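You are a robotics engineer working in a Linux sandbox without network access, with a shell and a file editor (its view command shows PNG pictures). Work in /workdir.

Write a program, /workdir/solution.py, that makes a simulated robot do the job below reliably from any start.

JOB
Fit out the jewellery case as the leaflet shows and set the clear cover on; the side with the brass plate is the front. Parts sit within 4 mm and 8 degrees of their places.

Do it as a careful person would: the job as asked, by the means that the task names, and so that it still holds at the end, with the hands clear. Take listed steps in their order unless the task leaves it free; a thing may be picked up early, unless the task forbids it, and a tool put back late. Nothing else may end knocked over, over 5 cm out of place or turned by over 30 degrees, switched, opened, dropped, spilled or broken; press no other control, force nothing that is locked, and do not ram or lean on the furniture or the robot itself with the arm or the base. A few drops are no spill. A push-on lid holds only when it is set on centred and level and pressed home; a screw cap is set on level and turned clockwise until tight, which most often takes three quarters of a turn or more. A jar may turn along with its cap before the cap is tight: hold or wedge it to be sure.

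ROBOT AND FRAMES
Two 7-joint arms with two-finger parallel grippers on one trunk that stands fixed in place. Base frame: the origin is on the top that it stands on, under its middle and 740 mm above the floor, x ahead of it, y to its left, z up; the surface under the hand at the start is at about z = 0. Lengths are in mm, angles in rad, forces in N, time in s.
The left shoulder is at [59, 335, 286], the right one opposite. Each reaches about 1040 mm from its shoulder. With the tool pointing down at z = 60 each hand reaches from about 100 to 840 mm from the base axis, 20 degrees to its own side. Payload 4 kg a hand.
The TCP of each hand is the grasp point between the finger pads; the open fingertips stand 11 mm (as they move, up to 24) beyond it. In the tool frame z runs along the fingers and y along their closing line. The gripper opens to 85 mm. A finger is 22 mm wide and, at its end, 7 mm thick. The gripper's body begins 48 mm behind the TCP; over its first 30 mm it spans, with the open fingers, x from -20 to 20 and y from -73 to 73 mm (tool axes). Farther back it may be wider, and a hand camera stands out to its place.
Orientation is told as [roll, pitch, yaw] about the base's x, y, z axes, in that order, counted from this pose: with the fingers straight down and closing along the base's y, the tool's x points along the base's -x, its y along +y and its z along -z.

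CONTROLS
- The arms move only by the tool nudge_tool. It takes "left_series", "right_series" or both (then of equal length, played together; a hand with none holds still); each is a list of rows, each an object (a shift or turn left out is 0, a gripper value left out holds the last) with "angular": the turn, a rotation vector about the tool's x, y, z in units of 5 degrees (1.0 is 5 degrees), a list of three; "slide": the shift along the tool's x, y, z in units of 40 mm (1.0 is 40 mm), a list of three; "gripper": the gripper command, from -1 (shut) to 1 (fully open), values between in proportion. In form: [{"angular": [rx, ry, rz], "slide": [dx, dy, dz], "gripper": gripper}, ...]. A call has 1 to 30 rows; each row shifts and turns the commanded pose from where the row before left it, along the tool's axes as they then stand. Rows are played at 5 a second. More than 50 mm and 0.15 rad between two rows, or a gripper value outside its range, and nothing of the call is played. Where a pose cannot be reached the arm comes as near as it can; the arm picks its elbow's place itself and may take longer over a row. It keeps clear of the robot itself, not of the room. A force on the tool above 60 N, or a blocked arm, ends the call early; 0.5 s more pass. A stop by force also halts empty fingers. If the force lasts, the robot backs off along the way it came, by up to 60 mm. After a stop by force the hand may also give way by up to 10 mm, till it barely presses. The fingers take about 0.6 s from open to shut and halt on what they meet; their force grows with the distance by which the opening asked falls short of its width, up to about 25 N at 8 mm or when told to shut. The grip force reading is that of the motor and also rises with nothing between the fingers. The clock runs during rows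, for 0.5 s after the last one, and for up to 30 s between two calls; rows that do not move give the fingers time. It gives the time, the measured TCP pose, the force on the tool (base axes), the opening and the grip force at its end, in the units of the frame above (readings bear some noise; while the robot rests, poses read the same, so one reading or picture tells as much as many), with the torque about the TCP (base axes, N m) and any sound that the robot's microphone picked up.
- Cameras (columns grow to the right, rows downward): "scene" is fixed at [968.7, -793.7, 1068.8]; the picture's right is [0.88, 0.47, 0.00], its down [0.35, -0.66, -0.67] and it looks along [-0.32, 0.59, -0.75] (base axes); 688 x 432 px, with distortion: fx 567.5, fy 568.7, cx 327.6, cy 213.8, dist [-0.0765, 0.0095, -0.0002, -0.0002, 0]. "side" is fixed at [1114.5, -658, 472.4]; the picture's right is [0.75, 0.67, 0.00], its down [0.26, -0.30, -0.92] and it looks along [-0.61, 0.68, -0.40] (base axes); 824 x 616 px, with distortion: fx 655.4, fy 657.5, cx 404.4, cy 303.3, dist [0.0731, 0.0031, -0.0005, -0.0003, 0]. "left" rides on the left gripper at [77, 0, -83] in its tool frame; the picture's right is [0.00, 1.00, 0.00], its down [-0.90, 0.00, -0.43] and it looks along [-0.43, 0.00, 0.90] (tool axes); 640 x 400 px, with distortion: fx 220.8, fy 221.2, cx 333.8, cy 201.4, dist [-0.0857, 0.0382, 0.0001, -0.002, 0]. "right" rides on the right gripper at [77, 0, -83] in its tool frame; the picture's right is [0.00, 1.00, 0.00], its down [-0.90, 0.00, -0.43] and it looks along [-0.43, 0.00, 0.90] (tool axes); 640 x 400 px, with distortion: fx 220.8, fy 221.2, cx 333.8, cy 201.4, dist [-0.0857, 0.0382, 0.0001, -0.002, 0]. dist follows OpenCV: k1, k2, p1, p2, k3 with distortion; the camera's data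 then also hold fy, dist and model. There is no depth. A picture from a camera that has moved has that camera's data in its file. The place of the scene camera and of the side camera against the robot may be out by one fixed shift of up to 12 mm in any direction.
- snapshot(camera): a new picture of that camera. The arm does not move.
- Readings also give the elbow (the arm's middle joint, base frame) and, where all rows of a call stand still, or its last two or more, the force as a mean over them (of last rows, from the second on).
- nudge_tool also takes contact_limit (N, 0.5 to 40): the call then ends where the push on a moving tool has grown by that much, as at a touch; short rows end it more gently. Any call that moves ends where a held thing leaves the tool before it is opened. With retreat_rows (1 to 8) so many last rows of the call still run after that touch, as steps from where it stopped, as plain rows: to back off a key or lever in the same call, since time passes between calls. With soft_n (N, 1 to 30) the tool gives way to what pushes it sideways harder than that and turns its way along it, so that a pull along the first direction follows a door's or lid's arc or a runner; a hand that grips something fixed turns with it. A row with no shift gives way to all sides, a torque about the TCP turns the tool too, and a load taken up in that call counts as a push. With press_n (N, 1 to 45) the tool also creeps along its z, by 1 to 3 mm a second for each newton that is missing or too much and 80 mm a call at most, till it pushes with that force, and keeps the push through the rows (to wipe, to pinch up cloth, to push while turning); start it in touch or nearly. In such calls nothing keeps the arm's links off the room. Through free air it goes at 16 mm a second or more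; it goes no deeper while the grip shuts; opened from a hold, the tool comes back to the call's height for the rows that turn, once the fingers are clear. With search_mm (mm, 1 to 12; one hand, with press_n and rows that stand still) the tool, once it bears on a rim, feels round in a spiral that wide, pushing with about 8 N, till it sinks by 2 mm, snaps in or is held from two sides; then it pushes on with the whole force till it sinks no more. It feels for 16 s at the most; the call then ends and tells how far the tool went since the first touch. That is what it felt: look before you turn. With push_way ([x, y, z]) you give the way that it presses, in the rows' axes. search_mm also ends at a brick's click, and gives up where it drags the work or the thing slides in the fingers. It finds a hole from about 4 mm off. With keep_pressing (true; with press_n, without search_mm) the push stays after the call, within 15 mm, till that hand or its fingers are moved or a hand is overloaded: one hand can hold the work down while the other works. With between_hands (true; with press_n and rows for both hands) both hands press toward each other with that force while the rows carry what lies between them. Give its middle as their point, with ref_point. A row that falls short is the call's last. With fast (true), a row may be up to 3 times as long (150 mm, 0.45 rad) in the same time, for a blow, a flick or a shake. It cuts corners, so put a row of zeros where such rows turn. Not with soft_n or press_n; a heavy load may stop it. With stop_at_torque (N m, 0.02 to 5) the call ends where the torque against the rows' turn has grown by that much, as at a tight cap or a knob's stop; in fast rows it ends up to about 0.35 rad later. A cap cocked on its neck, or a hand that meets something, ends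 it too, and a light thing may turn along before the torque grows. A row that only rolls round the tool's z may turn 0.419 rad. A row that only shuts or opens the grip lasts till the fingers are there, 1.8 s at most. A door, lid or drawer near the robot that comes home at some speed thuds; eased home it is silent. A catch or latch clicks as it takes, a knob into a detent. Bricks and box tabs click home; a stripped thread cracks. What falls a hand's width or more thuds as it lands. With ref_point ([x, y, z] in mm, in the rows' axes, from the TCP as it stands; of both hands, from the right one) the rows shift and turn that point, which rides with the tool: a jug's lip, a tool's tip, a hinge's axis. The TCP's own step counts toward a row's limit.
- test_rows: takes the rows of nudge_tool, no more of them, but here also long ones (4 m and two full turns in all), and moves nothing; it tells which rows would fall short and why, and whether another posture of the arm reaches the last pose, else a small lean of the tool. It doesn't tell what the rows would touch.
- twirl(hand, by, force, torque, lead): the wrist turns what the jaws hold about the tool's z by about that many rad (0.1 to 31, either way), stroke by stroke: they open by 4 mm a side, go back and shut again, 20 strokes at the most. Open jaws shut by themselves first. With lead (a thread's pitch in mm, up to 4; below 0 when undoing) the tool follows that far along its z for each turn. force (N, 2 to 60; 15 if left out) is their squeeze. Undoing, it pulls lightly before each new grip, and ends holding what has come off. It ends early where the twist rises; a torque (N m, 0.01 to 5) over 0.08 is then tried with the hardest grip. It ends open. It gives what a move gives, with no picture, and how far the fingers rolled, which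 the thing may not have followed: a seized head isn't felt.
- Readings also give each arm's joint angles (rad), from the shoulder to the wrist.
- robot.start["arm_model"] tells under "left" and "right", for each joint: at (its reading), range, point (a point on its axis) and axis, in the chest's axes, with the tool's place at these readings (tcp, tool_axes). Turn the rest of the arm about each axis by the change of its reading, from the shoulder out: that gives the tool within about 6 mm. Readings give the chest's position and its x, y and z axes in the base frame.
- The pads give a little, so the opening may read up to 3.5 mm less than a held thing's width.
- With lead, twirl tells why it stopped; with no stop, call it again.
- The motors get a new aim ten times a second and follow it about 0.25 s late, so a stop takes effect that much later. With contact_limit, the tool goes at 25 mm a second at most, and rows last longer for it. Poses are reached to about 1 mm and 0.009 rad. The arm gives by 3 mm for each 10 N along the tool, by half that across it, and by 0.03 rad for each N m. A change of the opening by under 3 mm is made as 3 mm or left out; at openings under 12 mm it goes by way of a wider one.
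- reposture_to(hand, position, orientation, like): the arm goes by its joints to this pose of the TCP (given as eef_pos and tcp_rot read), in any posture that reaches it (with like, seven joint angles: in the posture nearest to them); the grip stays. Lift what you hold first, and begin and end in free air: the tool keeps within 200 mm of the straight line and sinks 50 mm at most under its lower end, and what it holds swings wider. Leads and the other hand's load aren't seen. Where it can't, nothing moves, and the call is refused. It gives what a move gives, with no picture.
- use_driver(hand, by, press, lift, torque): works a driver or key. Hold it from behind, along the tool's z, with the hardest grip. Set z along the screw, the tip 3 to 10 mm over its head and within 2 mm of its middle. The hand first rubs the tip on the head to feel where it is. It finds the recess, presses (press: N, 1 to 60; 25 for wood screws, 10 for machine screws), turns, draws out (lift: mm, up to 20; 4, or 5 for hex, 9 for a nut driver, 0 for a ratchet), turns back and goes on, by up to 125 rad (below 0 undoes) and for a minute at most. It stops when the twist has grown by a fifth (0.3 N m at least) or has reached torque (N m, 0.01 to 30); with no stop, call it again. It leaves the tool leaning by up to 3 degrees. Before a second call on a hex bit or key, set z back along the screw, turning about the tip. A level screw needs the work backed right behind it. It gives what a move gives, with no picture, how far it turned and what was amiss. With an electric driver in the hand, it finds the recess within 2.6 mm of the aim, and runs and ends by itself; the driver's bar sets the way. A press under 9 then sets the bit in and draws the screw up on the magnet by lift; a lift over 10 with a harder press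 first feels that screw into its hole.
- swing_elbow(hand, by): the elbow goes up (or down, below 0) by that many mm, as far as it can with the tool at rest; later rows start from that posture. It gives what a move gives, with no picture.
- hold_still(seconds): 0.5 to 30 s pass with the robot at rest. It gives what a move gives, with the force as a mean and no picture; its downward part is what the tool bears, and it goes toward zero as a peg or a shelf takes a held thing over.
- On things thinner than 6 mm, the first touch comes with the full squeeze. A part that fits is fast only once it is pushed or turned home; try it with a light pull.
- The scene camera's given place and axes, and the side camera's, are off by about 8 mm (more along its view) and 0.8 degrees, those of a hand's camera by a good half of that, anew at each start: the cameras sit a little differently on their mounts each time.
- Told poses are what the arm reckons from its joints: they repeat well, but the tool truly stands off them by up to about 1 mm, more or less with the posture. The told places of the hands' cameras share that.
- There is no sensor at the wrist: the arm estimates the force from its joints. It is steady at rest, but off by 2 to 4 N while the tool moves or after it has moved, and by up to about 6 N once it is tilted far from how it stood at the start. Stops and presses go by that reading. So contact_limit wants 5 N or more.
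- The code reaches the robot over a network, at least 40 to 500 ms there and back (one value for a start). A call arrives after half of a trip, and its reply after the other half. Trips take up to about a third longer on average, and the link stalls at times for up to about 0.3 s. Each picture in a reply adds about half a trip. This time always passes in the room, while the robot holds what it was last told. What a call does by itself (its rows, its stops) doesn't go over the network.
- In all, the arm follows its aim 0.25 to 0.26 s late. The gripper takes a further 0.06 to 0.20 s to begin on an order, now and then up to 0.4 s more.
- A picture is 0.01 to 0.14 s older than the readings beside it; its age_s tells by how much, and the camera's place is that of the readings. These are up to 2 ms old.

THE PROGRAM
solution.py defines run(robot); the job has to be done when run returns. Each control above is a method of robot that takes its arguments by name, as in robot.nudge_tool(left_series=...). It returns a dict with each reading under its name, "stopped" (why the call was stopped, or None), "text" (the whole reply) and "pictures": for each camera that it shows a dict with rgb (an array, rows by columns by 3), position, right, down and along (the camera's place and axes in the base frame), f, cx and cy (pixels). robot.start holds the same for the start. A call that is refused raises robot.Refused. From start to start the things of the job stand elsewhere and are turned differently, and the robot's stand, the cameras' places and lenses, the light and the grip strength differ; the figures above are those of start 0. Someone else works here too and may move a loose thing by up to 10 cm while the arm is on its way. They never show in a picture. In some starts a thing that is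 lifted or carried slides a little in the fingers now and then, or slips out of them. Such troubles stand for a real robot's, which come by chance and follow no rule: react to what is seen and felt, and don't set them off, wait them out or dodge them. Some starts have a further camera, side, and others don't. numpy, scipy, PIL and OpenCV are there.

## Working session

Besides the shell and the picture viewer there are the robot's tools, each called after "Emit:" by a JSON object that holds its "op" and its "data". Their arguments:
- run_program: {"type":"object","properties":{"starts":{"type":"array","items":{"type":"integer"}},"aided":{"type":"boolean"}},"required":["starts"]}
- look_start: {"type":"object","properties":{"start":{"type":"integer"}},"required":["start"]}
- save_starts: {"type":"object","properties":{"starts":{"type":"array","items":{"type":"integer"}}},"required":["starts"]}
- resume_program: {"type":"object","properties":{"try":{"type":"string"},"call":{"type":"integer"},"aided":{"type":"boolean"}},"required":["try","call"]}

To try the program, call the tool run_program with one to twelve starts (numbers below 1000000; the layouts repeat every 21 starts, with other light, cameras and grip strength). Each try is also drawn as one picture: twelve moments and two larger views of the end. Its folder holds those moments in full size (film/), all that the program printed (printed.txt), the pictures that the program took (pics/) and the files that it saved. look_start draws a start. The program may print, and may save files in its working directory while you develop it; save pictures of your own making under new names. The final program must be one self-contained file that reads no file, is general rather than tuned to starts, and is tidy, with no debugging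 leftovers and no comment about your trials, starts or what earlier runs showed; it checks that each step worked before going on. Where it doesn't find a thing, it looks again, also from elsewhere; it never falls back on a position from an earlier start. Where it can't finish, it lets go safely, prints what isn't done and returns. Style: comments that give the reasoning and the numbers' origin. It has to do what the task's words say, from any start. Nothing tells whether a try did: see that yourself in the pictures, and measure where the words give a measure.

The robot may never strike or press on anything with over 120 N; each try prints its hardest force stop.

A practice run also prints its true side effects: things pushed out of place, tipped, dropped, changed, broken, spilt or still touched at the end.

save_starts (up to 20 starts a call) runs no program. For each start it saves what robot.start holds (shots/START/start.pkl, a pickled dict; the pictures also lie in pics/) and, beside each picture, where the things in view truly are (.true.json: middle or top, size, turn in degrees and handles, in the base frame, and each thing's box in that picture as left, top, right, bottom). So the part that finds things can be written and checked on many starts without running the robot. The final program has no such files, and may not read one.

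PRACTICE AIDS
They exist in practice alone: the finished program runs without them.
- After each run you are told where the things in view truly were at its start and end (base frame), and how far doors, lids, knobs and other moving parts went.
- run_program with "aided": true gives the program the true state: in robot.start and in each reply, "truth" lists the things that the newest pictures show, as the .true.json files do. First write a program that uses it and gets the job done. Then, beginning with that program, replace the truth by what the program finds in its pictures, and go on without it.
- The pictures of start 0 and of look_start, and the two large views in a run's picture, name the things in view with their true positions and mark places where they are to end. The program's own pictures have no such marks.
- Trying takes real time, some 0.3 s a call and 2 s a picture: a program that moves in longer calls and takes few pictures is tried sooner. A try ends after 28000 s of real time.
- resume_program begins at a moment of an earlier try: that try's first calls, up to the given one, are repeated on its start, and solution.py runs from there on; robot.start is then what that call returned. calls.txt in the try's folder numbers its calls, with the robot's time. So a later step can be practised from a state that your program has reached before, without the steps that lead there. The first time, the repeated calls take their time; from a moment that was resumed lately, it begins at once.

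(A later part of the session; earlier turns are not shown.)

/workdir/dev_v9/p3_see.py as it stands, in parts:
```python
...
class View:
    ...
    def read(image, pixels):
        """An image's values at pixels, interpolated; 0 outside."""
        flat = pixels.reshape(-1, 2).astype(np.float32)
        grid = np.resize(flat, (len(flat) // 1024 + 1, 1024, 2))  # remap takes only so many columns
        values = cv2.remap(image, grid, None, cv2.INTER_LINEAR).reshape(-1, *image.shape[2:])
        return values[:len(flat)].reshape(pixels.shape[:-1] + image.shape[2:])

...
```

Emit:
{"op": "run_program", "data": {"starts": [200,201,202,203,204,205,206,207,208,209,210,211]}}

```text
start 200: the program ran to its end; ended at 667 s after 521 calls; force stops 0; side effects: none; picture: runs/031_start200/film.png
truly, at the start (base frame, mm): jewellery case middle [525.0, -9.0, 19.0], turned 90.0 degrees; long divider middle [345.0, 265.0, 18.0], turned 90.0 degrees; short divider middle [495.0, 180.0, 18.0], turned 180.0 degrees; short divider middle [495.0, 230.0, 18.0], turned 180.0 degrees; short divider middle [495.0, 280.0, 18.0], turned 180.0 degrees; ring roll middle [603.0, -420.0, 21.0], turned 93.0 degrees; ring roll middle [533.0, -367.0, 25.0], turned 44.0 degrees; ring roll middle [568.0, -243.0, 25.0], turned 91.0 degrees; ring roll middle [511.0, -182.0, 25.0], turned -30.0 degrees; watch pillow middle [510.0, 356.0, 25.0], turned -24.0 degrees; watch pillow middle [404.0, 341.0, 25.0], turned -76.0 degrees; ring cone middle [503.0, -274.0, 30.0], turned -179.0 degrees; case cover middle [390.0, -276.0, 47.0], turned 91.0 degrees; divider rack middle [450.0, 265.0, 8.0], turned 90.0 degrees; cover board middle [458.0, -275.0, 3.0], turned 91.0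 degrees; case leaflet middle [168.0, -12.0, 133.0], turned 93.0 degrees
truly, at the end (base frame, mm): jewellery case middle [526.0, -12.0, 19.0], turned 90.0 degrees; long divider middle [525.0, -12.0, 24.0], turned 90.0 degrees; short divider middle [525.0, 39.0, 24.0], turned -180.0 degrees; short divider middle [526.0, -63.0, 24.0], turned -180.0 degrees; short divider middle [526.0, -12.0, 24.0], turned -180.0 degrees; ring roll middle [543.0, 65.0, 31.0], turned 90.0 degrees; ring roll middle [574.0, 65.0, 31.0], turned 90.0 degrees; ring roll middle [575.0, -37.0, 31.0], turned 90.0 degrees; ring roll middle [544.0, -38.0, 31.0], turned -89.0 degrees; watch pillow middle [492.0, -87.0, 31.0], turned -90.0 degrees; watch pillow middle [491.0, 12.0, 31.0], turned -90.0 degrees; ring cone middle [559.0, -89.0, 36.0], turned -89.0 degrees; case cover middle [526.0, -12.0, 53.0], turned 90.0 degrees; purple t-shirt middle [275.0, -544.0, 40.0], its own corners (two of the hem, then the upper outer ends) [[279.0, -464.0, 6.0], [298.0, -539.0, 5.0], [177.0, -560.0, 5.0], [348.0, -484.0, 7.0]], the middle of its top edge [223.0, -634.0, 5.0], 17% lying open; blue jeans middle [269.0, 514.0, 40.0], its own corners (two of the hem, then the upper outer ends) [[400.0, 538.0, 45.0], [294.0, 614.0, 29.0], [190.0, 614.0, 6.0], [243.0, 516.0, 10.0]], the middle of its top edge [185.0, 529.0, 5.0], 22% lying open; returns basket middle [265.0, -535.0, 43.0], turned 180.0 degrees
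The case is fitted out and covered.

start 201: the program ran to its end; ended at 1093 s after 602 calls; force stops 0; side effects: none; picture: runs/031_start201/film.png
truly, at the start (base frame, mm): jewellery case middle [533.0, 205.0, 19.0], turned 13.0 degrees; long divider middle [443.0, 456.0, 18.0], turned 90.0 degrees; short divider middle [593.0, 371.0, 18.0], turned 180.0 degrees; short divider middle [593.0, 421.0, 18.0], turned 180.0 degrees; short divider middle [593.0, 471.0, 18.0], turned 180.0 degrees; ring roll middle [660.0, -178.0, 25.0], turned 90.0 degrees; ring roll middle [660.0, -116.0, 25.0], turned 180.0 degrees; ring roll middle [599.0, 15.0, 25.0], turned 132.0 degrees; ring roll middle [742.0, 13.0, 15.0], turned -90.0 degrees; watch pillow middle [693.0, 548.0, 25.0], turned -156.0 degrees; watch pillow middle [561.0, 553.0, 25.0], turned -124.0 degrees; ring cone middle [595.0, -85.0, 30.0], turned 180.0 degrees; case cover middle [482.0, -85.0, 47.0], turned 90.0 degrees; purple t-shirt middle [375.0, -344.0, 40.0], its own corners (two of the hem, then the upper outer ends) [[379.0, -264.0, 6.0], [398.0, -339.0, 5.0], [277.0, -360.0, 5.0], [448.0, -284.0, 7.0]], the middle of its top edge [323.0, -434.0, 5.0], 17% lying open; returns basket middle [365.0, -335.0, 43.0], turned 180.0 degrees; divider rack middle [548.0, 456.0, 8.0], turned 90.0 degrees
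truly, at the end (base frame, mm): jewellery case middle [530.0, 204.0, 19.0], turned 14.0 degrees; long divider middle [530.0, 204.0, 24.0], turned 14.0 degrees; short divider middle [530.0, 204.0, 24.0], turned 104.0 degrees; short divider middle [480.0, 192.0, 24.0], turned 104.0 degrees; short divider middle [579.0, 217.0, 24.0], turned 104.0 degrees; ring roll middle [509.0, 181.0, 31.0], turned -166.0 degrees; ring roll middle [615.0, 175.0, 31.0], turned -166.0 degrees; ring roll middle [517.0, 150.0, 31.0], turned 14.0 degrees; ring roll middle [608.0, 205.0, 31.0], turned -165.0 degrees; watch pillow middle [545.0, 243.0, 31.0], turned -166.0 degrees; watch pillow middle [448.0, 219.0, 31.0], turned -166.0 degrees; ring cone middle [464.0, 154.0, 36.0], turned -166.0 degrees; case cover middle [530.0, 204.0, 53.0], turned -166.0 degrees; blue jeans middle [369.0, 714.0, 40.0], its own corners (two of the hem, then the upper outer ends) [[500.0, 738.0, 45.0], [394.0, 814.0, 29.0], [290.0, 814.0, 6.0], [343.0, 716.0, 10.0]], the middle of its top edge [285.0, 729.0, 5.0], 22% lying open; purple t-shirt middle [375.0, -344.0, 40.0], its own corners (two of the hem, then the upper outer ends) [[379.0, -264.0, 6.0], [398.0, -339.0, 5.0], [277.0, -360.0, 5.0], [448.0, -284.0, 7.0]], the middle of its top edge [323.0, -434.0, 5.0], 17% lying open; orders basket middle [365.0, 715.0, 43.0], turned 180.0 degrees
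truly, parts that move: pink card box right front ear turns from 90 (shut) to 0 (open) degrees: -0 at the start, -0 to -0 on the way, -0 at the end; pink card box right side turns from 90 (shut) to 0 (open) degrees: 0 at the start, 0 to 0 on the way, 0 at the end; pink card box right back ear turns from 90 (shut) to 0 (open) degrees: 0 at the start, 0 to 0 on the way, 0 at the end
The case is fitted out and covered.

start 202: the program ran to its end; ended at 987 s after 675 calls; force stops 0; side effects: none; picture: runs/031_start202/film.png
truly, at the start (base frame, mm): jewellery case middle [543.0, 196.0, 19.0], turned 87.0 degrees; long divider middle [445.0, 465.0, 18.0], turned 90.0 degrees; short divider middle [595.0, 380.0, 18.0], turned 180.0 degrees; short divider middle [595.0, 430.0, 18.0], turned 180.0 degrees; short divider middle [595.0, 480.0, 18.0], turned 180.0 degrees; ring roll middle [698.0, -126.0, 25.0], turned 108.0 degrees; ring roll middle [607.0, -204.0, 25.0], turned 108.0 degrees; ring roll middle [660.0, -54.0, 25.0], turned 90.0 degrees; ring roll middle [620.0, 18.0, 25.0], turned 50.0 degrees; watch pillow middle [655.0, 569.0, 25.0], turned -79.0 degrees; watch pillow middle [571.0, 533.0, 25.0], turned 47.0 degrees; ring cone middle [601.0, -130.0, 30.0], turned 11.0 degrees; case cover middle [482.0, -85.0, 47.0], turned 90.0 degrees; divider rack middle [550.0, 465.0, 8.0], turned 90.0 degrees; case leaflet middle [272.0, 231.0, 133.0], turned 94.0 degrees; cover board middle [550.0, -85.0, 3.0], turned 90.0 degrees
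truly, at the end (base frame, mm): jewellery case middle [543.0, 190.0, 19.0], turned 87.0 degrees; long divider middle [543.0, 191.0, 24.0], turned -92.0 degrees; short divider middle [543.0, 191.0, 24.0], turned 177.0 degrees; short divider middle [541.0, 140.0, 24.0], turned 177.0 degrees; short divider middle [545.0, 241.0, 24.0], turned 177.0 degrees; ring roll middle [564.0, 266.0, 31.0], turned 87.0 degrees; ring roll middle [559.0, 164.0, 31.0], turned 87.0 degrees; ring roll middle [596.0, 265.0, 31.0], turned 87.0 degrees; ring roll middle [591.0, 163.0, 31.0], turned 87.0 degrees; watch pillow middle [510.0, 218.0, 31.0], turned -93.0 degrees; watch pillow middle [505.0, 115.0, 31.0], turned 87.0 degrees; ring cone middle [572.0, 113.0, 36.0], turned 87.0 degrees; case cover middle [543.0, 191.0, 53.0], turned 87.0 degrees; blue jeans middle [369.0, 714.0, 40.0], its own corners (two of the hem, then the upper outer ends) [[500.0, 738.0, 45.0], [394.0, 814.0, 29.0], [290.0, 814.0, 6.0], [343.0, 716.0, 10.0]], the middle of its top edge [285.0, 729.0, 5.0], 22% lying open; purple t-shirt middle [375.0, -344.0, 40.0], its own corners (two of the hem, then the upper outer ends) [[379.0, -264.0, 6.0], [398.0, -339.0, 5.0], [277.0, -360.0, 5.0], [448.0, -284.0, 7.0]], the middle of its top edge [323.0, -434.0, 5.0], 17% lying open; orders basket middle [365.0, 715.0, 43.0], turned 180.0 degrees
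truly, parts that move: pink card box right back ear turns from 90 (shut) to 0 (open) degrees: 0 at the start, 0 to 0 on the way, 0 at the end; pink card box right side turns from 90 (shut) to 0 (open) degrees: 0 at the start, 0 to 0 on the way, 0 at the end; pink card box right front ear turns from 90 (shut) to 0 (open) degrees: -0 at the start, -0 to -0 on the way, -0 at the end
the left arm was stopped in row 8 (left hand): the force on the tool changed by as much as was asked
the cover did not go in
The case is fitted out and covered.

start 203: the program ran to its end; ended at 823 s after 518 calls; force stops 0; side effects: none; picture: runs/031_start203/film.png
truly, at the start (base frame, mm): jewellery case middle [491.0, 3.0, 19.0], turned 94.0 degrees; long divider middle [345.0, 265.0, 18.0], turned 90.0 degrees; short divider middle [495.0, 180.0, 18.0], turned -180.0 degrees; short divider middle [495.0, 230.0, 18.0], turned -180.0 degrees; short divider middle [495.0, 280.0, 18.0], turned -180.0 degrees; ring roll middle [543.0, -375.0, 25.0], turned -90.0 degrees; ring roll middle [560.0, -316.0, 25.0], turned 180.0 degrees; ring roll middle [560.0, -254.0, 25.0], turned 90.0 degrees; ring roll middle [559.0, -155.0, 24.0], turned -127.0 degrees; watch pillow middle [584.0, 346.0, 25.0], turned -58.0 degrees; watch pillow middle [396.0, 334.0, 25.0], turned -137.0 degrees; ring cone middle [495.0, -285.0, 30.0], turned 180.0 degrees; case cover middle [382.0, -285.0, 47.0], turned 90.0 degrees; divider rack middle [450.0, 265.0, 8.0], turned 90.0 degrees; cover board middle [450.0, -285.0, 3.0], turned 90.0 degrees; case leaflet middle [172.0, -5.0, 133.0], turned 91.0 degrees
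truly, at the end (base frame, mm): jewellery case middle [491.0, -4.0, 19.0], turned 94.0 degrees; long divider middle [492.0, -4.0, 24.0], turned 94.0 degrees; short divider middle [488.0, 47.0, 24.0], turned -176.0 degrees; short divider middle [492.0, -4.0, 24.0], turned -175.0 degrees; short divider middle [496.0, -55.0, 24.0], turned -176.0 degrees; ring roll middle [512.0, -28.0, 31.0], turned -86.0 degrees; ring roll middle [535.0, 77.0, 31.0], turned 94.0 degrees; ring roll middle [543.0, -25.0, 31.0], turned 95.0 degrees; ring roll middle [504.0, 74.0, 31.0], turned -86.0 degrees; watch pillow middle [466.0, -84.0, 31.0], turned -86.0 degrees; watch pillow middle [457.0, 18.0, 31.0], turned -85.0 degrees; ring cone middle [531.0, -78.0, 36.0], turned -85.0 degrees; case cover middle [492.0, -4.0, 53.0], turned 95.0 degrees; purple t-shirt middle [275.0, -544.0, 40.0], its own corners (two of the hem, then the upper outer ends) [[279.0, -464.0, 6.0], [298.0, -539.0, 5.0], [177.0, -560.0, 5.0], [348.0, -483.0, 7.0]], the middle of its top edge [223.0, -634.0, 5.0], 17% lying open; blue jeans middle [269.0, 515.0, 40.0], its own corners (two of the hem, then the upper outer ends) [[400.0, 538.0, 45.0], [294.0, 614.0, 29.0], [190.0, 614.0, 6.0], [243.0, 516.0, 10.0]], the middle of its top edge [185.0, 529.0, 5.0], 22% lying open; returns basket middle [265.0, -535.0, 43.0], turned 180.0 degrees
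The case is fitted out and covered.

start 204: the program ran to its end; ended at 1300 s after 682 calls; force stops 0; side effects: none; picture: runs/031_start204/film.png
truly, at the start (base frame, mm): jewellery case middle [585.0, 198.0, 19.0], turned 163.0 degrees; long divider middle [445.0, 465.0, 18.0], turned 90.0 degrees; short divider middle [595.0, 380.0, 18.0], turned 180.0 degrees; short divider middle [595.0, 430.0, 18.0], turned 180.0 degrees; short divider middle [595.0, 480.0, 18.0], turned 180.0 degrees; ring roll middle [611.0, -177.0, 25.0], turned -62.0 degrees; ring roll middle [660.0, -116.0, 25.0], turned 180.0 degrees; ring roll middle [660.0, -54.0, 25.0], turned 90.0 degrees; ring roll middle [661.0, 50.0, 23.0], turned -74.0 degrees; watch pillow middle [626.0, 540.0, 25.0], turned -124.0 degrees; watch pillow middle [519.0, 540.0, 25.0], turned 143.0 degrees; ring cone middle [679.0, -197.0, 30.0], turned -22.0 degrees; case cover middle [482.0, -85.0, 47.0], turned 90.0 degrees; cover board middle [550.0, -85.0, 3.0], turned 90.0 degrees; divider rack middle [550.0, 465.0, 8.0], turned 90.0 degrees; case leaflet middle [275.0, 238.0, 133.0], turned 92.0 degrees
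truly, at the end (base frame, mm): jewellery case middle [592.0, 197.0, 19.0], turned 163.0 degrees; long divider middle [592.0, 196.0, 24.0], turned -17.0 degrees; short divider middle [543.0, 211.0, 24.0], turned -107.0 degrees; short divider middle [592.0, 196.0, 24.0], turned -107.0 degrees; short divider middle [641.0, 182.0, 24.0], turned -107.0 degrees; ring roll middle [533.0, 266.0, 31.0], turned -16.0 degrees; ring roll middle [621.0, 206.0, 31.0], turned 163.0 degrees; ring roll middle [524.0, 236.0, 31.0], turned 164.0 degrees; ring roll middle [631.0, 236.0, 31.0], turned -16.0 degrees; watch pillow middle [559.0, 172.0, 31.0], turned 163.0 degrees; watch pillow middle [657.0, 143.0, 31.0], turned -17.0 degrees; ring cone middle [675.0, 208.0, 36.0], turned -17.0 degrees; case cover middle [592.0, 196.0, 53.0], turned 163.0 degrees; blue jeans middle [369.0, 714.0, 40.0], its own corners (two of the hem, then the upper outer ends) [[500.0, 738.0, 45.0], [394.0, 814.0, 29.0], [290.0, 814.0, 6.0], [343.0, 716.0, 10.0]], the middle of its top edge [285.0, 729.0, 5.0], 22% lying open; purple t-shirt middle [375.0, -344.0, 40.0], its own corners (two of the hem, then the upper outer ends) [[379.0, -264.0, 6.0], [398.0, -339.0, 5.0], [277.0, -360.0, 5.0], [448.0, -284.0, 7.0]], the middle of its top edge [323.0, -434.0, 5.0], 17% lying open; orders basket middle [365.0, 715.0, 43.0], turned 180.0 degrees
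the ring roll is not where it was
the left arm was stopped in row 2 (left hand): the held thing left the tool
The case is fitted out and covered.

start 205: the program ran to its end; ended at 958 s after 598 calls; force stops 0; side effects: none; picture: runs/031_start205/film.png
truly, at the start (base frame, mm): jewellery case middle [519.0, -25.0, 19.0], turned -171.0 degrees; long divider middle [445.0, 265.0, 18.0], turned 90.0 degrees; short divider middle [595.0, 180.0, 18.0], turned 180.0 degrees; short divider middle [595.0, 230.0, 18.0], turned 180.0 degrees; short divider middle [595.0, 280.0, 18.0], turned 180.0 degrees; ring roll middle [615.0, -395.0, 25.0], turned -39.0 degrees; ring roll middle [675.0, -298.0, 25.0], turned 99.0 degrees; ring roll middle [697.0, -240.0, 25.0], turned 9.0 degrees; ring roll middle [660.0, -192.0, 25.0], turned 180.0 degrees; watch pillow middle [617.0, 330.0, 25.0], turned -1.0 degrees; watch pillow middle [550.0, 350.0, 25.0], turned 90.0 degrees; ring cone middle [595.0, -285.0, 30.0], turned 180.0 degrees; case cover middle [482.0, -285.0, 47.0], turned 90.0 degrees; divider rack middle [550.0, 265.0, 8.0], turned 90.0 degrees; purple t-shirt middle [375.0, -544.0, 40.0], its own corners (two of the hem, then the upper outer ends) [[379.0, -464.0, 6.0], [398.0, -539.0, 5.0], [277.0, -560.0, 5.0], [448.0, -484.0, 7.0]], the middle of its top edge [323.0, -634.0, 5.0], 17% lying open; returns basket middle [365.0, -535.0, 43.0], turned 180.0 degrees
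truly, at the end (base frame, mm): jewellery case middle [527.0, -26.0, 19.0], turned -171.0 degrees; long divider middle [528.0, -26.0, 24.0], turned -171.0 degrees; short divider middle [477.0, -35.0, 24.0], turned 99.0 degrees; short divider middle [527.0, -27.0, 24.0], turned 99.0 degrees; short divider middle [578.0, -18.0, 24.0], turned 99.0 degrees; ring roll middle [549.0, -4.0, 31.0], turned 9.0 degrees; ring roll middle [544.0, 27.0, 31.0], turned -171.0 degrees; ring roll middle [449.0, -20.0, 31.0], turned -170.0 degrees; ring roll middle [444.0, 11.0, 31.0], turned -171.0 degrees; watch pillow middle [506.0, -62.0, 31.0], turned -171.0 degrees; watch pillow middle [608.0, -47.0, 31.0], turned 9.0 degrees; ring cone middle [598.0, 20.0, 36.0], turned -171.0 degrees; case cover middle [527.0, -26.0, 53.0], turned -171.0 degrees; purple t-shirt middle [375.0, -544.0, 40.0], its own corners (two of the hem, then the upper outer ends) [[379.0, -464.0, 6.0], [398.0, -539.0, 5.0], [277.0, -560.0, 5.0], [448.0, -484.0, 7.0]], the middle of its top edge [323.0, -634.0, 5.0], 17% lying open; blue jeans middle [369.0, 514.0, 40.0], its own corners (two of the hem, then the upper outer ends) [[500.0, 538.0, 45.0], [394.0, 614.0, 29.0], [290.0, 614.0, 6.0], [343.0, 516.0, 10.0]], the middle of its top edge [285.0, 529.0, 5.0], 22% lying open; orders basket middle [365.0, 515.0, 43.0], turned 180.0 degrees
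The case is fitted out and covered.

start 206: the program ran to its end; ended at 842 s after 599 calls; force stops 0; side effects: none; picture: runs/031_start206/film.png
truly, at the start (base frame, mm): jewellery case middle [549.0, 205.0, 19.0], turned 92.0 degrees; long divider middle [445.0, 465.0, 18.0], turned 90.0 degrees; short divider middle [595.0, 380.0, 18.0], turned 180.0 degrees; short divider middle [595.0, 430.0, 18.0], turned 180.0 degrees; short divider middle [595.0, 480.0, 18.0], turned 180.0 degrees; ring roll middle [705.0, -176.0, 24.0], turned 38.0 degrees; ring roll middle [600.0, -175.0, 25.0], turned 32.0 degrees; ring roll middle [660.0, -54.0, 25.0], turned 90.0 degrees; ring roll middle [650.0, 53.0, 22.0], turned -160.0 degrees; watch pillow middle [677.0, 562.0, 25.0], turned 28.0 degrees; watch pillow middle [504.0, 559.0, 25.0], turned 74.0 degrees; ring cone middle [595.0, -85.0, 30.0], turned 180.0 degrees; case cover middle [482.0, -85.0, 47.0], turned 90.0 degrees; divider rack middle [550.0, 465.0, 8.0], turned 90.0 degrees; case leaflet middle [279.0, 213.0, 133.0], turned 89.0 degrees; cover board middle [550.0, -85.0, 3.0], turned 90.0 degrees
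truly, at the end (base frame, mm): jewellery case middle [549.0, 202.0, 19.0], turned 92.0 degrees; long divider middle [550.0, 201.0, 24.0], turned -88.0 degrees; short divider middle [549.0, 201.0, 24.0], turned -178.0 degrees; short divider middle [551.0, 151.0, 24.0], turned -178.0 degrees; short divider middle [548.0, 252.0, 24.0], turned -178.0 degrees; ring roll middle [565.0, 279.0, 31.0], turned 93.0 degrees; ring roll middle [596.0, 280.0, 31.0], turned 93.0 degrees; ring roll middle [569.0, 177.0, 31.0], turned 92.0 degrees; ring roll middle [600.0, 177.0, 31.0], turned -88.0 degrees; watch pillow middle [518.0, 125.0, 31.0], turned 92.0 degrees; watch pillow middle [517.0, 226.0, 31.0], turned 92.0 degrees; ring cone middle [585.0, 126.0, 36.0], turned -88.0 degrees; case cover middle [550.0, 202.0, 53.0], turned 92.0 degrees; blue jeans middle [369.0, 714.0, 40.0], its own corners (two of the hem, then the upper outer ends) [[500.0, 738.0, 45.0], [394.0, 814.0, 29.0], [290.0, 814.0, 6.0], [343.0, 716.0, 10.0]], the middle of its top edge [285.0, 729.0, 5.0], 22% lying open; purple t-shirt middle [375.0, -344.0, 40.0], its own corners (two of the hem, then the upper outer ends) [[379.0, -264.0, 6.0], [398.0, -339.0, 5.0], [277.0, -360.0, 5.0], [448.0, -284.0, 7.0]], the middle of its top edge [323.0, -434.0, 5.0], 17% lying open; orders basket middle [365.0, 715.0, 43.0], turned 180.0 degrees
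the left arm was stopped in row 3 (left hand): the held thing left the tool
The case is fitted out and covered.

start 207: the program ran to its end; ended at 983 s after 640 calls; force stops 0; side effects: none; picture: runs/031_start207/film.png
truly, at the start (base frame, mm): jewellery case middle [472.0, -50.0, 19.0], turned 89.0 degrees; long divider middle [345.0, 215.0, 18.0], turned 90.0 degrees; short divider middle [495.0, 130.0, 18.0], turned 180.0 degrees; short divider middle [495.0, 180.0, 18.0], turned 180.0 degrees; short divider middle [495.0, 230.0, 18.0], turned 180.0 degrees; ring roll middle [587.0, -421.0, 25.0], turned 90.0 degrees; ring roll middle [525.0, -324.0, 25.0], turned 62.0 degrees; ring roll middle [586.0, -297.0, 25.0], turned 90.0 degrees; ring roll middle [540.0, -225.0, 25.0], turned -135.0 degrees; watch pillow middle [550.0, 300.0, 25.0], turned 90.0 degrees; watch pillow middle [402.0, 284.0, 25.0], turned -138.0 degrees; ring cone middle [526.0, -394.0, 30.0], turned 1.0 degrees; case cover middle [408.0, -329.0, 47.0], turned 90.0 degrees; cover board middle [476.0, -329.0, 3.0], turned 90.0 degrees; divider rack middle [450.0, 215.0, 8.0], turned 90.0 degrees; case leaflet middle [167.0, 13.0, 133.0], turned 89.0 degrees
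truly, at the end (base frame, mm): jewellery case middle [473.0, -52.0, 19.0], turned 89.0 degrees; long divider middle [473.0, -51.0, 24.0], turned 89.0 degrees; short divider middle [474.0, -1.0, 24.0], turned 179.0 degrees; short divider middle [473.0, -102.0, 24.0], turned 179.0 degrees; short divider middle [473.0, -52.0, 24.0], turned 179.0 degrees; ring roll middle [491.0, -77.0, 31.0], turned 89.0 degrees; ring roll middle [523.0, 25.0, 31.0], turned 90.0 degrees; ring roll middle [522.0, -77.0, 31.0], turned 89.0 degrees; ring roll middle [493.0, 25.0, 31.0], turned -90.0 degrees; watch pillow middle [440.0, -126.0, 31.0], turned 89.0 degrees; watch pillow middle [439.0, -26.0, 31.0], turned -91.0 degrees; ring cone middle [506.0, -129.0, 36.0], turned 90.0 degrees; case cover middle [474.0, -52.0, 53.0], turned 90.0 degrees; purple t-shirt middle [275.0, -594.0, 40.0], its own corners (two of the hem, then the upper outer ends) [[279.0, -514.0, 6.0], [298.0, -589.0, 5.0], [176.0, -610.0, 5.0], [348.0, -534.0, 7.0]], the middle of its top edge [223.0, -684.0, 5.0], 17% lying open; blue jeans middle [269.0, 464.0, 40.0], its own corners (two of the hem, then the upper outer ends) [[400.0, 488.0, 45.0], [294.0, 564.0, 29.0], [190.0, 564.0, 6.0], [243.0, 466.0, 10.0]], the middle of its top edge [185.0, 479.0, 5.0], 22% lying open; returns basket middle [265.0, -585.0, 43.0], turned 180.0 degrees
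the cover did not go in
the right arm was stopped in row 3 (right hand): the held thing left the tool
The case is fitted out and covered.

start 208: the program ran to its end; ended at 884 s after 617 calls; force stops 0; side effects: none; picture: runs/031_start208/film.png
truly, at the start (base frame, mm): jewellery case middle [496.0, -9.0, 19.0], turned 85.0 degrees; long divider middle [445.0, 265.0, 18.0], turned 90.0 degrees; short divider middle [595.0, 180.0, 18.0], turned 180.0 degrees; short divider middle [595.0, 230.0, 18.0], turned 180.0 degrees; short divider middle [595.0, 280.0, 18.0], turned 180.0 degrees; ring roll middle [642.0, -394.0, 25.0], turned -167.0 degrees; ring roll middle [665.0, -302.0, 25.0], turned 98.0 degrees; ring roll middle [688.0, -237.0, 25.0], turned -53.0 degrees; ring roll middle [660.0, -148.0, 23.0], turned 46.0 degrees; watch pillow middle [650.0, 350.0, 25.0], turned 90.0 degrees; watch pillow middle [550.0, 350.0, 25.0], turned 90.0 degrees; ring cone middle [595.0, -285.0, 30.0], turned 180.0 degrees; case cover middle [482.0, -285.0, 47.0], turned 90.0 degrees; cover board middle [550.0, -285.0, 3.0], turned 90.0 degrees; divider rack middle [550.0, 265.0, 8.0], turned 90.0 degrees; case leaflet middle [272.0, -45.0, 133.0], turned 87.0 degrees
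truly, at the end (base frame, mm): jewellery case middle [496.0, -10.0, 19.0], turned 85.0 degrees; long divider middle [496.0, -10.0, 24.0], turned -95.0 degrees; short divider middle [500.0, 41.0, 24.0], turned 175.0 degrees; short divider middle [491.0, -60.0, 24.0], turned 175.0 degrees; short divider middle [496.0, -10.0, 24.0], turned 175.0 degrees; ring roll middle [552.0, 63.0, 31.0], turned -95.0 degrees; ring roll middle [543.0, -39.0, 31.0], turned 85.0 degrees; ring roll middle [511.0, -36.0, 31.0], turned -95.0 degrees; ring roll middle [521.0, 65.0, 31.0], turned 85.0 degrees; watch pillow middle [457.0, -82.0, 31.0], turned 85.0 degrees; watch pillow middle [464.0, 18.0, 31.0], turned 85.0 degrees; ring cone middle [522.0, -89.0, 36.0], turned -95.0 degrees; case cover middle [496.0, -10.0, 53.0], turned 85.0 degrees; purple t-shirt middle [375.0, -544.0, 40.0], its own corners (two of the hem, then the upper outer ends) [[379.0, -464.0, 6.0], [398.0, -539.0, 5.0], [277.0, -560.0, 5.0], [448.0, -484.0, 7.0]], the middle of its top edge [323.0, -634.0, 5.0], 17% lying open; blue jeans middle [369.0, 514.0, 40.0], its own corners (two of the hem, then the upper outer ends) [[500.0, 538.0, 45.0], [394.0, 614.0, 29.0], [290.0, 614.0, 6.0], [343.0, 516.0, 10.0]], the middle of its top edge [285.0, 529.0, 5.0], 22% lying open; returns basket middle [365.0, -535.0, 43.0], turned 180.0 degrees
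the fingers did not close on the ring roll
The case is fitted out and covered.

start 209: the program ran to its end; ended at 748 s after 523 calls; force stops 0; side effects: none; picture: runs/031_start209/film.png
truly, at the start (base frame, mm): jewellery case middle [512.0, -10.0, 19.0], turned 95.0 degrees; long divider middle [345.0, 265.0, 18.0], turned 90.0 degrees; short divider middle [495.0, 180.0, 18.0], turned 180.0 degrees; short divider middle [495.0, 230.0, 18.0], turned 180.0 degrees; short divider middle [495.0, 280.0, 18.0], turned 180.0 degrees; ring roll middle [595.0, -344.0, 25.0], turned 93.0 degrees; ring roll middle [505.0, -372.0, 25.0], turned -122.0 degrees; ring roll middle [599.0, -233.0, 25.0], turned -111.0 degrees; ring roll middle [530.0, -184.0, 25.0], turned -72.0 degrees; watch pillow middle [613.0, 392.0, 22.0], turned -172.0 degrees; watch pillow middle [468.0, 332.0, 25.0], turned -98.0 degrees; ring cone middle [504.0, -277.0, 30.0], turned 179.0 degrees; case cover middle [391.0, -275.0, 47.0], turned 89.0 degrees; cover board middle [459.0, -277.0, 3.0], turned 89.0 degrees; divider rack middle [450.0, 265.0, 8.0], turned 90.0 degrees; case leaflet middle [177.0, -2.0, 133.0], turned 90.0 degrees
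truly, at the end (base frame, mm): jewellery case middle [513.0, -18.0, 19.0], turned 95.0 degrees; long divider middle [512.0, -18.0, 24.0], turned 95.0 degrees; short divider middle [508.0, 33.0, 24.0], turned -175.0 degrees; short divider middle [517.0, -68.0, 24.0], turned -175.0 degrees; short divider middle [512.0, -18.0, 24.0], turned -175.0 degrees; ring roll middle [533.0, -41.0, 31.0], turned 95.0 degrees; ring roll middle [555.0, 64.0, 31.0], turned -85.0 degrees; ring roll middle [523.0, 59.0, 31.0], turned -85.0 degrees; ring roll middle [564.0, -39.0, 31.0], turned -85.0 degrees; watch pillow middle [477.0, 3.0, 31.0], turned -85.0 degrees; watch pillow middle [486.0, -98.0, 31.0], turned -85.0 degrees; ring cone middle [553.0, -91.0, 36.0], turned -85.0 degrees; case cover middle [512.0, -17.0, 53.0], turned 95.0 degrees; purple t-shirt middle [275.0, -544.0, 40.0], its own corners (two of the hem, then the upper outer ends) [[279.0, -464.0, 6.0], [298.0, -539.0, 5.0], [177.0, -560.0, 5.0], [348.0, -484.0, 7.0]], the middle of its top edge [223.0, -634.0, 5.0], 17% lying open; blue jeans middle [269.0, 514.0, 40.0], its own corners (two of the hem, then the upper outer ends) [[400.0, 538.0, 45.0], [294.0, 614.0, 29.0], [190.0, 614.0, 6.0], [243.0, 516.0, 10.0]], the middle of its top edge [185.0, 529.0, 5.0], 22% lying open; returns basket middle [265.0, -535.0, 43.0], turned 180.0 degrees
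The case is fitted out and covered.

start 210: the program ran to its end; ended at 782 s after 533 calls; force stops 0; side effects: none; picture: runs/031_start210/film.png
truly, at the start (base frame, mm): jewellery case middle [520.0, -14.0, 19.0], turned -176.0 degrees; long divider middle [345.0, 265.0, 18.0], turned 90.0 degrees; short divider middle [495.0, 180.0, 18.0], turned -180.0 degrees; short divider middle [495.0, 230.0, 18.0], turned -180.0 degrees; short divider middle [495.0, 280.0, 18.0], turned -180.0 degrees; ring roll middle [600.0, -367.0, 25.0], turned -66.0 degrees; ring roll middle [597.0, -275.0, 25.0], turned -82.0 degrees; ring roll middle [533.0, -155.0, 25.0], turned 93.0 degrees; ring roll middle [583.0, -188.0, 25.0], turned 174.0 degrees; watch pillow middle [610.0, 318.0, 23.0], turned -178.0 degrees; watch pillow middle [450.0, 350.0, 25.0], turned 90.0 degrees; ring cone middle [509.0, -274.0, 30.0], turned 174.0 degrees; case cover middle [396.0, -263.0, 47.0], turned 84.0 degrees; cover board middle [464.0, -269.0, 3.0], turned 84.0 degrees; divider rack middle [450.0, 265.0, 8.0], turned 90.0 degrees; case leaflet middle [179.0, -61.0, 133.0], turned 89.0 degrees
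truly, at the end (base frame, mm): jewellery case middle [527.0, -13.0, 19.0], turned -176.0 degrees; long divider middle [527.0, -13.0, 24.0], turned 4.0 degrees; short divider middle [476.0, -17.0, 24.0], turned 94.0 degrees; short divider middle [578.0, -10.0, 24.0], turned 94.0 degrees; short divider middle [527.0, -13.0, 24.0], turned 94.0 degrees; ring roll middle [448.0, 31.0, 31.0], turned 4.0 degrees; ring roll middle [549.0, 38.0, 31.0], turned 4.0 degrees; ring roll middle [552.0, 7.0, 31.0], turned -177.0 degrees; ring roll middle [450.0, -1.0, 31.0], turned -176.0 degrees; watch pillow middle [607.0, -41.0, 31.0], turned -176.0 degrees; watch pillow middle [505.0, -48.0, 31.0], turned 4.0 degrees; ring cone middle [602.0, 26.0, 36.0], turned -176.0 degrees; case cover middle [528.0, -13.0, 53.0], turned -176.0 degrees; purple t-shirt middle [275.0, -544.0, 40.0], its own corners (two of the hem, then the upper outer ends) [[279.0, -464.0, 6.0], [298.0, -539.0, 5.0], [177.0, -560.0, 5.0], [348.0, -483.0, 7.0]], the middle of its top edge [223.0, -634.0, 5.0], 17% lying open; blue jeans middle [269.0, 515.0, 40.0], its own corners (two of the hem, then the upper outer ends) [[400.0, 538.0, 45.0], [294.0, 614.0, 29.0], [190.0, 614.0, 6.0], [243.0, 516.0, 10.0]], the middle of its top edge [185.0, 529.0, 5.0], 22% lying open; returns basket middle [265.0, -535.0, 43.0], turned 180.0 degrees
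The case is fitted out and covered.

start 211: the program ran to its end; ended at 1327 s after 824 calls; force stops 0; side effects: none; picture: runs/031_start211/film.png
truly, at the start (base frame, mm): jewellery case middle [593.0, 181.0, 19.0], turned -14.0 degrees; long divider middle [445.0, 465.0, 18.0], turned 90.0 degrees; short divider middle [595.0, 380.0, 18.0], turned 180.0 degrees; short divider middle [595.0, 430.0, 18.0], turned 180.0 degrees; short divider middle [595.0, 480.0, 18.0], turned 180.0 degrees; ring roll middle [660.0, -178.0, 25.0], turned 90.0 degrees; ring roll middle [660.0, -116.0, 25.0], turned 180.0 degrees; ring roll middle [660.0, -54.0, 25.0], turned 90.0 degrees; ring roll middle [660.0, 8.0, 25.0], turned 180.0 degrees; watch pillow middle [711.0, 578.0, 23.0], turned -20.0 degrees; watch pillow middle [639.0, 535.0, 25.0], turned 2.0 degrees; ring cone middle [595.0, -85.0, 30.0], turned 180.0 degrees; case cover middle [482.0, -85.0, 47.0], turned 90.0 degrees; cover board middle [550.0, -85.0, 3.0], turned 90.0 degrees; case leaflet middle [275.0, 225.0, 133.0], turned 92.0 degrees; divider rack middle [550.0, 465.0, 8.0], turned 90.0 degrees
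truly, at the end (base frame, mm): jewellery case middle [592.0, 180.0, 19.0], turned -13.0 degrees; long divider middle [592.0, 180.0, 24.0], turned -13.0 degrees; short divider middle [592.0, 180.0, 24.0], turned 76.0 degrees; short divider middle [543.0, 192.0, 24.0], turned 76.0 degrees; short divider middle [642.0, 168.0, 24.0], turned 76.0 degrees; ring roll middle [556.0, 138.0, 31.0], turned 167.0 degrees; ring roll middle [662.0, 146.0, 31.0], turned 167.0 degrees; ring roll middle [655.0, 114.0, 31.0], turned 167.0 degrees; ring roll middle [563.0, 168.0, 31.0], turned 167.0 degrees; watch pillow middle [626.0, 207.0, 31.0], turned -13.0 degrees; watch pillow middle [526.0, 230.0, 31.0], turned -14.0 degrees; ring cone middle [511.0, 164.0, 36.0], turned 167.0 degrees; case cover middle [593.0, 180.0, 53.0], turned 166.0 degrees; blue jeans middle [369.0, 714.0, 40.0], its own corners (two of the hem, then the upper outer ends) [[500.0, 738.0, 45.0], [394.0, 814.0, 29.0], [290.0, 814.0, 6.0], [343.0, 716.0, 10.0]], the middle of its top edge [285.0, 729.0, 5.0], 22% lying open; purple t-shirt middle [375.0, -344.0, 40.0], its own corners (two of the hem, then the upper outer ends) [[379.0, -264.0, 6.0], [398.0, -339.0, 5.0], [277.0, -360.0, 5.0], [448.0, -284.0, 7.0]], the middle of its top edge [323.0, -434.0, 5.0], 17% lying open; orders basket middle [365.0, 715.0, 43.0], turned 180.0 degrees
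the left arm was stopped in row 4 (left hand): the held thing left the tool
the long divider did not go in
the long divider did not go in
the fingers did not close on the ring roll
The case is fitted out and covered.
```

```bash
cd /workdir; ls runs/031_start200 runs/031_start200/film | head -40; cat > dev/verify.py <<'P'
import re,sys,math,numpy as np
ends={
200:"jewellery case middle [526.0, -12.0, 19.0], turned 90.0 degrees; long divider middle [525.0, -12.0, 24.0], turned 90.0 degrees; short divider middle [525.0, 39.0, 24.0], turned -180.0 degrees; short divider middle [526.0, -63.0, 24.0], turned -180.0 degrees; short divider middle [526.0, -12.0, 24.0], turned -180.0 degrees; ring roll middle [543.0, 65.0, 31.0], turned 90.0 degrees; ring roll middle [574.0, 65.0, 31.0], turned 90.0 degrees; ring roll middle [575.0, -37.0, 31.0], turned 90.0 degrees; ring roll middle [544.0, -38.0, 31.0], turned -89.0 degrees; watch pillow middle [492.0, -87.0, 31.0], turned -90.0 degrees; watch pillow middle [491.0, 12.0, 31.0], turned -90.0 degrees; ring cone middle [559.0, -89.0, 36.0], turned -89.0 degrees; case cover middle [526.0, -12.0, 53.0], turned 90.0 degrees",
}
P
grep -rl "truly, at the end" runs/031_start200 | head
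```

```text
runs/031_start200:
calls.txt
film
film.png
pics
printed.txt
solution.py

runs/031_start200/film:
00_0s.png
01_24s.png
02_48s.png
03_84s.png
04_126s.png
05_161s.png
06_203s.png
07_251s.png
08_311s.png
09_440s.png
10_546s.png
11_667s.png
```

View /workdir/runs/031_start211/film.png

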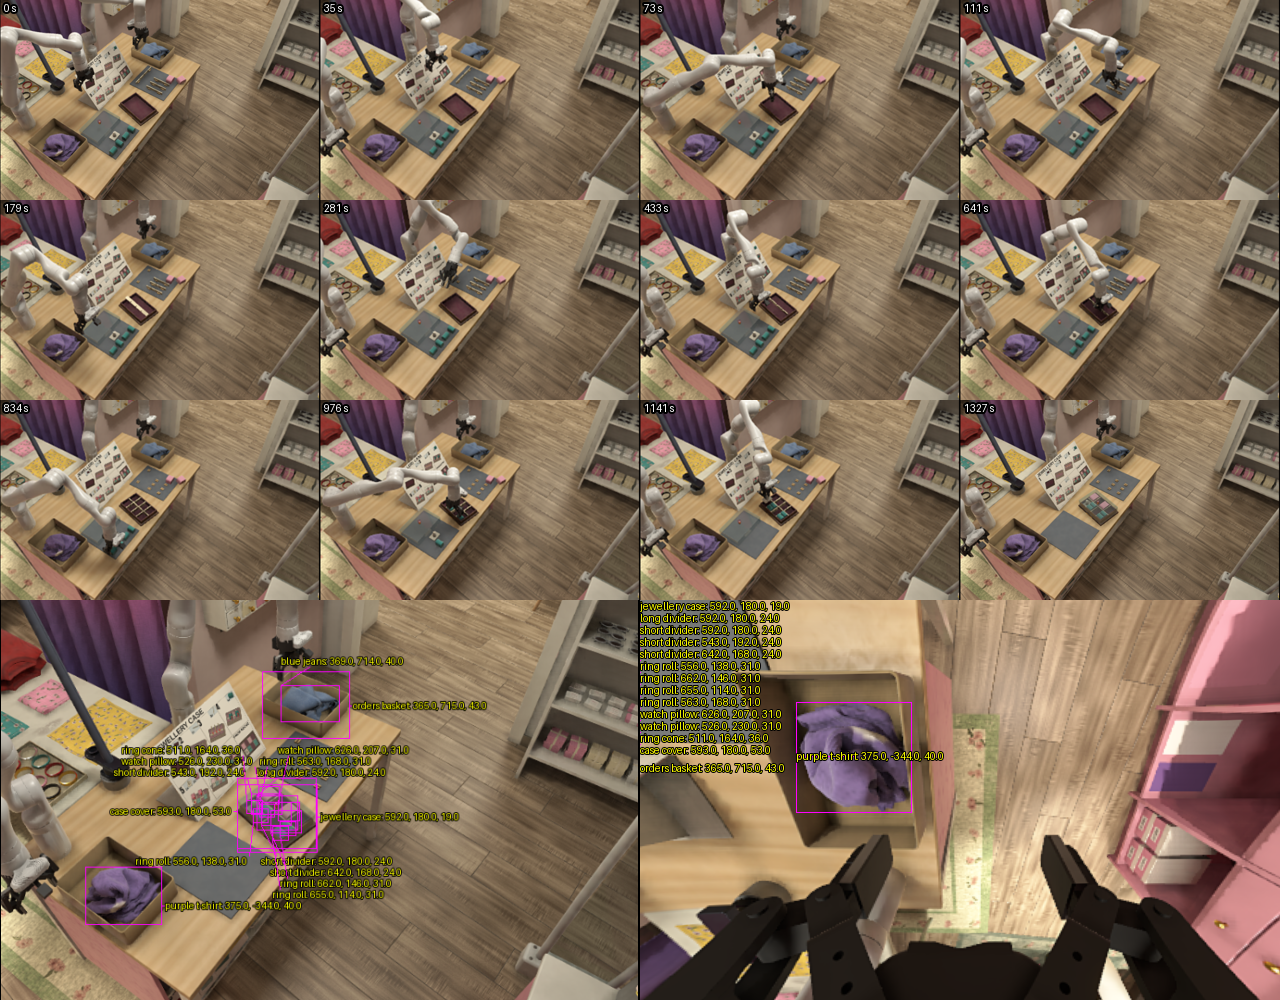

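```bash
cd /workdir; cat > dev/verify.py <<'P'
import sys,math,numpy as np
# case; long; 3 short; 4 rolls; 2 pillows; cone; cover   (x y z turn)
E=open(sys.argv[1]).read().strip().splitlines()
seats=dict(L=[(0,0,24,0)],S=[(x,0,24,90) for x in(0,-51,51)],R=[(x,y,31,0) for x in(-25.5,76.5) for y in(-49.5,-18)],P=[(x,33.5,31,0) for x in(-76.5,25.5)],C=[(-76.5,-33.5,36,0)],V=[(0,0,53,0)])
for l in E:
    k,r=l.split(':');v=[[float(a) for a in p.split()] for p in r.split(';')];c=v[0];a=math.radians(c[3]);out=[];used=set()
    for kind,p in zip('LSSSRRRRPPCV',v[1:]):
        dx,dy=p[0]-c[0],p[1]-c[1];x,y=dx*math.cos(a)+dy*math.sin(a),-dx*math.sin(a)+dy*math.cos(a)
        s=min(seats[kind],key=lambda s:math.hypot(x-s[0],y-s[1]));used.add((kind,s))
        out.append((math.dist((x,y,p[2]),s[:3]),abs((p[3]-c[3]-s[3]+90)%180-90),kind))
    print(k,len(used),'seats; worst %.1f mm (%s), %.0f deg'%(max(out)[0],max(out)[2],max(o[1] for o in out)))
P
cat > dev/ends031.txt <<'P'
200:526 -12 19 90;525 -12 24 90;525 39 24 -180;526 -63 24 -180;526 -12 24 -180;543 65 31 90;574 65 31 90;575 -37 31 90;544 -38 31 -89;492 -87 31 -90;491 12 31 -90;559 -89 36 -89;526 -12 53 90
201:530 204 19 14;530 204 24 14;530 204 24 104;480 192 24 104;579 217 24 104;509 181 31 -166;615 175 31 -166;517 150 31 14;608 205 31 -165;545 243 31 -166;448 219 31 -166;464 154 36 -166;530 204 53 -166
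202:543 190 19 87;543 191 24 -92;543 191 24 177;541 140 24 177;545 241 24 177;564 266 31 87;559 164 31 87;596 265 31 87;591 163 31 87;510 218 31 -93;505 115 31 87;572 113 36 87;543 191 53 87
203:491 -4 19 94;492 -4 24 94;488 47 24 -176;492 -4 24 -175;496 -55 24 -176;512 -28 31 -86;535 77 31 94;543 -25 31 95;504 74 31 -86;466 -84 31 -86;457 18 31 -85;531 -78 36 -85;492 -4 53 95
204:592 197 19 163;592 196 24 -17;543 211 24 -107;592 196 24 -107;641 182 24 -107;533 266 31 -16;621 206 31 163;524 236 31 164;631 236 31 -16;559 172 31 163;657 143 31 -17;675 208 36 -17;592 196 53 163
205:527 -26 19 -171;528 -26 24 -171;477 -35 24 99;527 -27 24 99;578 -18 24 99;549 -4 31 9;544 27 31 -171;449 -20 31 -170;444 11 31 -171;506 -62 31 -171;608 -47 31 9;598 20 36 -171;527 -26 53 -171
206:549 202 19 92;550 201 24 -88;549 201 24 -178;551 151 24 -178;548 252 24 -178;565 279 31 93;596 280 31 93;569 177 31 92;600 177 31 -88;518 125 31 92;517 226 31 92;585 126 36 -88;550 202 53 92
207:473 -52 19 89;473 -51 24 89;474 -1 24 179;473 -102 24 179;473 -52 24 179;491 -77 31 89;523 25 31 90;522 -77 31 89;493 25 31 -90;440 -126 31 89;439 -26 31 -91;506 -129 36 90;474 -52 53 90
208:496 -10 19 85;496 -10 24 -95;500 41 24 175;491 -60 24 175;496 -10 24 175;552 63 31 -95;543 -39 31 85;511 -36 31 -95;521 65 31 85;457 -82 31 85;464 18 31 85;522 -89 36 -95;496 -10 53 85
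209:513 -18 19 95;512 -18 24 95;508 33 24 -175;517 -68 24 -175;512 -18 24 -175;533 -41 31 95;555 64 31 -85;523 59 31 -85;564 -39 31 -85;477 3 31 -85;486 -98 31 -85;553 -91 36 -85;512 -17 53 95
210:527 -13 19 -176;527 -13 24 4;476 -17 24 94;578 -10 24 94;527 -13 24 94;448 31 31 4;549 38 31 4;552 7 31 -177;450 -1 31 -176;607 -41 31 -176;505 -48 31 4;602 26 36 -176;528 -13 53 -176
211:592 180 19 -13;592 180 24 -13;592 180 24 76;543 192 24 76;642 168 24 76;556 138 31 167;662 146 31 167;655 114 31 167;563 168 31 167;626 207 31 -13;526 230 31 -14;511 164 36 167;593 180 53 166
P
python3 dev/verify.py dev/ends031.txt; ls runs/031_start207/pics | tail -8; ls runs/031_start207/pics | wc -l; grep -n "held thing\|stopped" runs/031_start207/calls.txt | tail -5; head -5 runs/031_start207/calls.txt
```

```text
200 12 seats; worst 2.1 mm (P), 1 deg
201 12 seats; worst 1.7 mm (P), 1 deg
202 12 seats; worst 1.3 mm (R), 1 deg
203 12 seats; worst 3.4 mm (P), 1 deg
204 12 seats; worst 1.7 mm (P), 1 deg
205 12 seats; worst 1.5 mm (P), 1 deg
206 12 seats; worst 2.4 mm (P), 1 deg
207 12 seats; worst 2.6 mm (P), 1 deg
208 12 seats; worst 1.7 mm (P), 0 deg
209 12 seats; worst 1.6 mm (R), 0 deg
210 12 seats; worst 1.4 mm (P), 1 deg
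211 12 seats; worst 1.6 mm (P), 1 deg
679_right.json
679_right.png
687_right.json
687_right.png
690_right.json
690_right.png
693_right.json
693_right.png
308
1 0.9 s nudge_tool
2 3.7 s nudge_tool
3 6.4 s nudge_tool
4 8.0 s nudge_tool
5 9.2 s nudge_tool
```

```bash
cd /workdir; python3 - <<'P'
import glob,cv2,numpy as np
T=[]
for s in range(200,212):
    f=sorted(glob.glob(f'runs/031_start{s}/pics/*.png'),key=lambda p:int(p.split('/')[-1].split('_')[0]))[-1]
    im=cv2.imread(f)[40:330,150:520];im=cv2.resize(im,(444,348),interpolation=cv2.INTER_CUBIC);cv2.putText(im,str(s),(5,20),0,0.7,(0,255,255),2);T.append(im)
cv2.imwrite('v/ends031.jpg',np.vstack([np.hstack(T[i:i+4]) for i in range(0,12,4)]))
P
```

```text
(no output)
```

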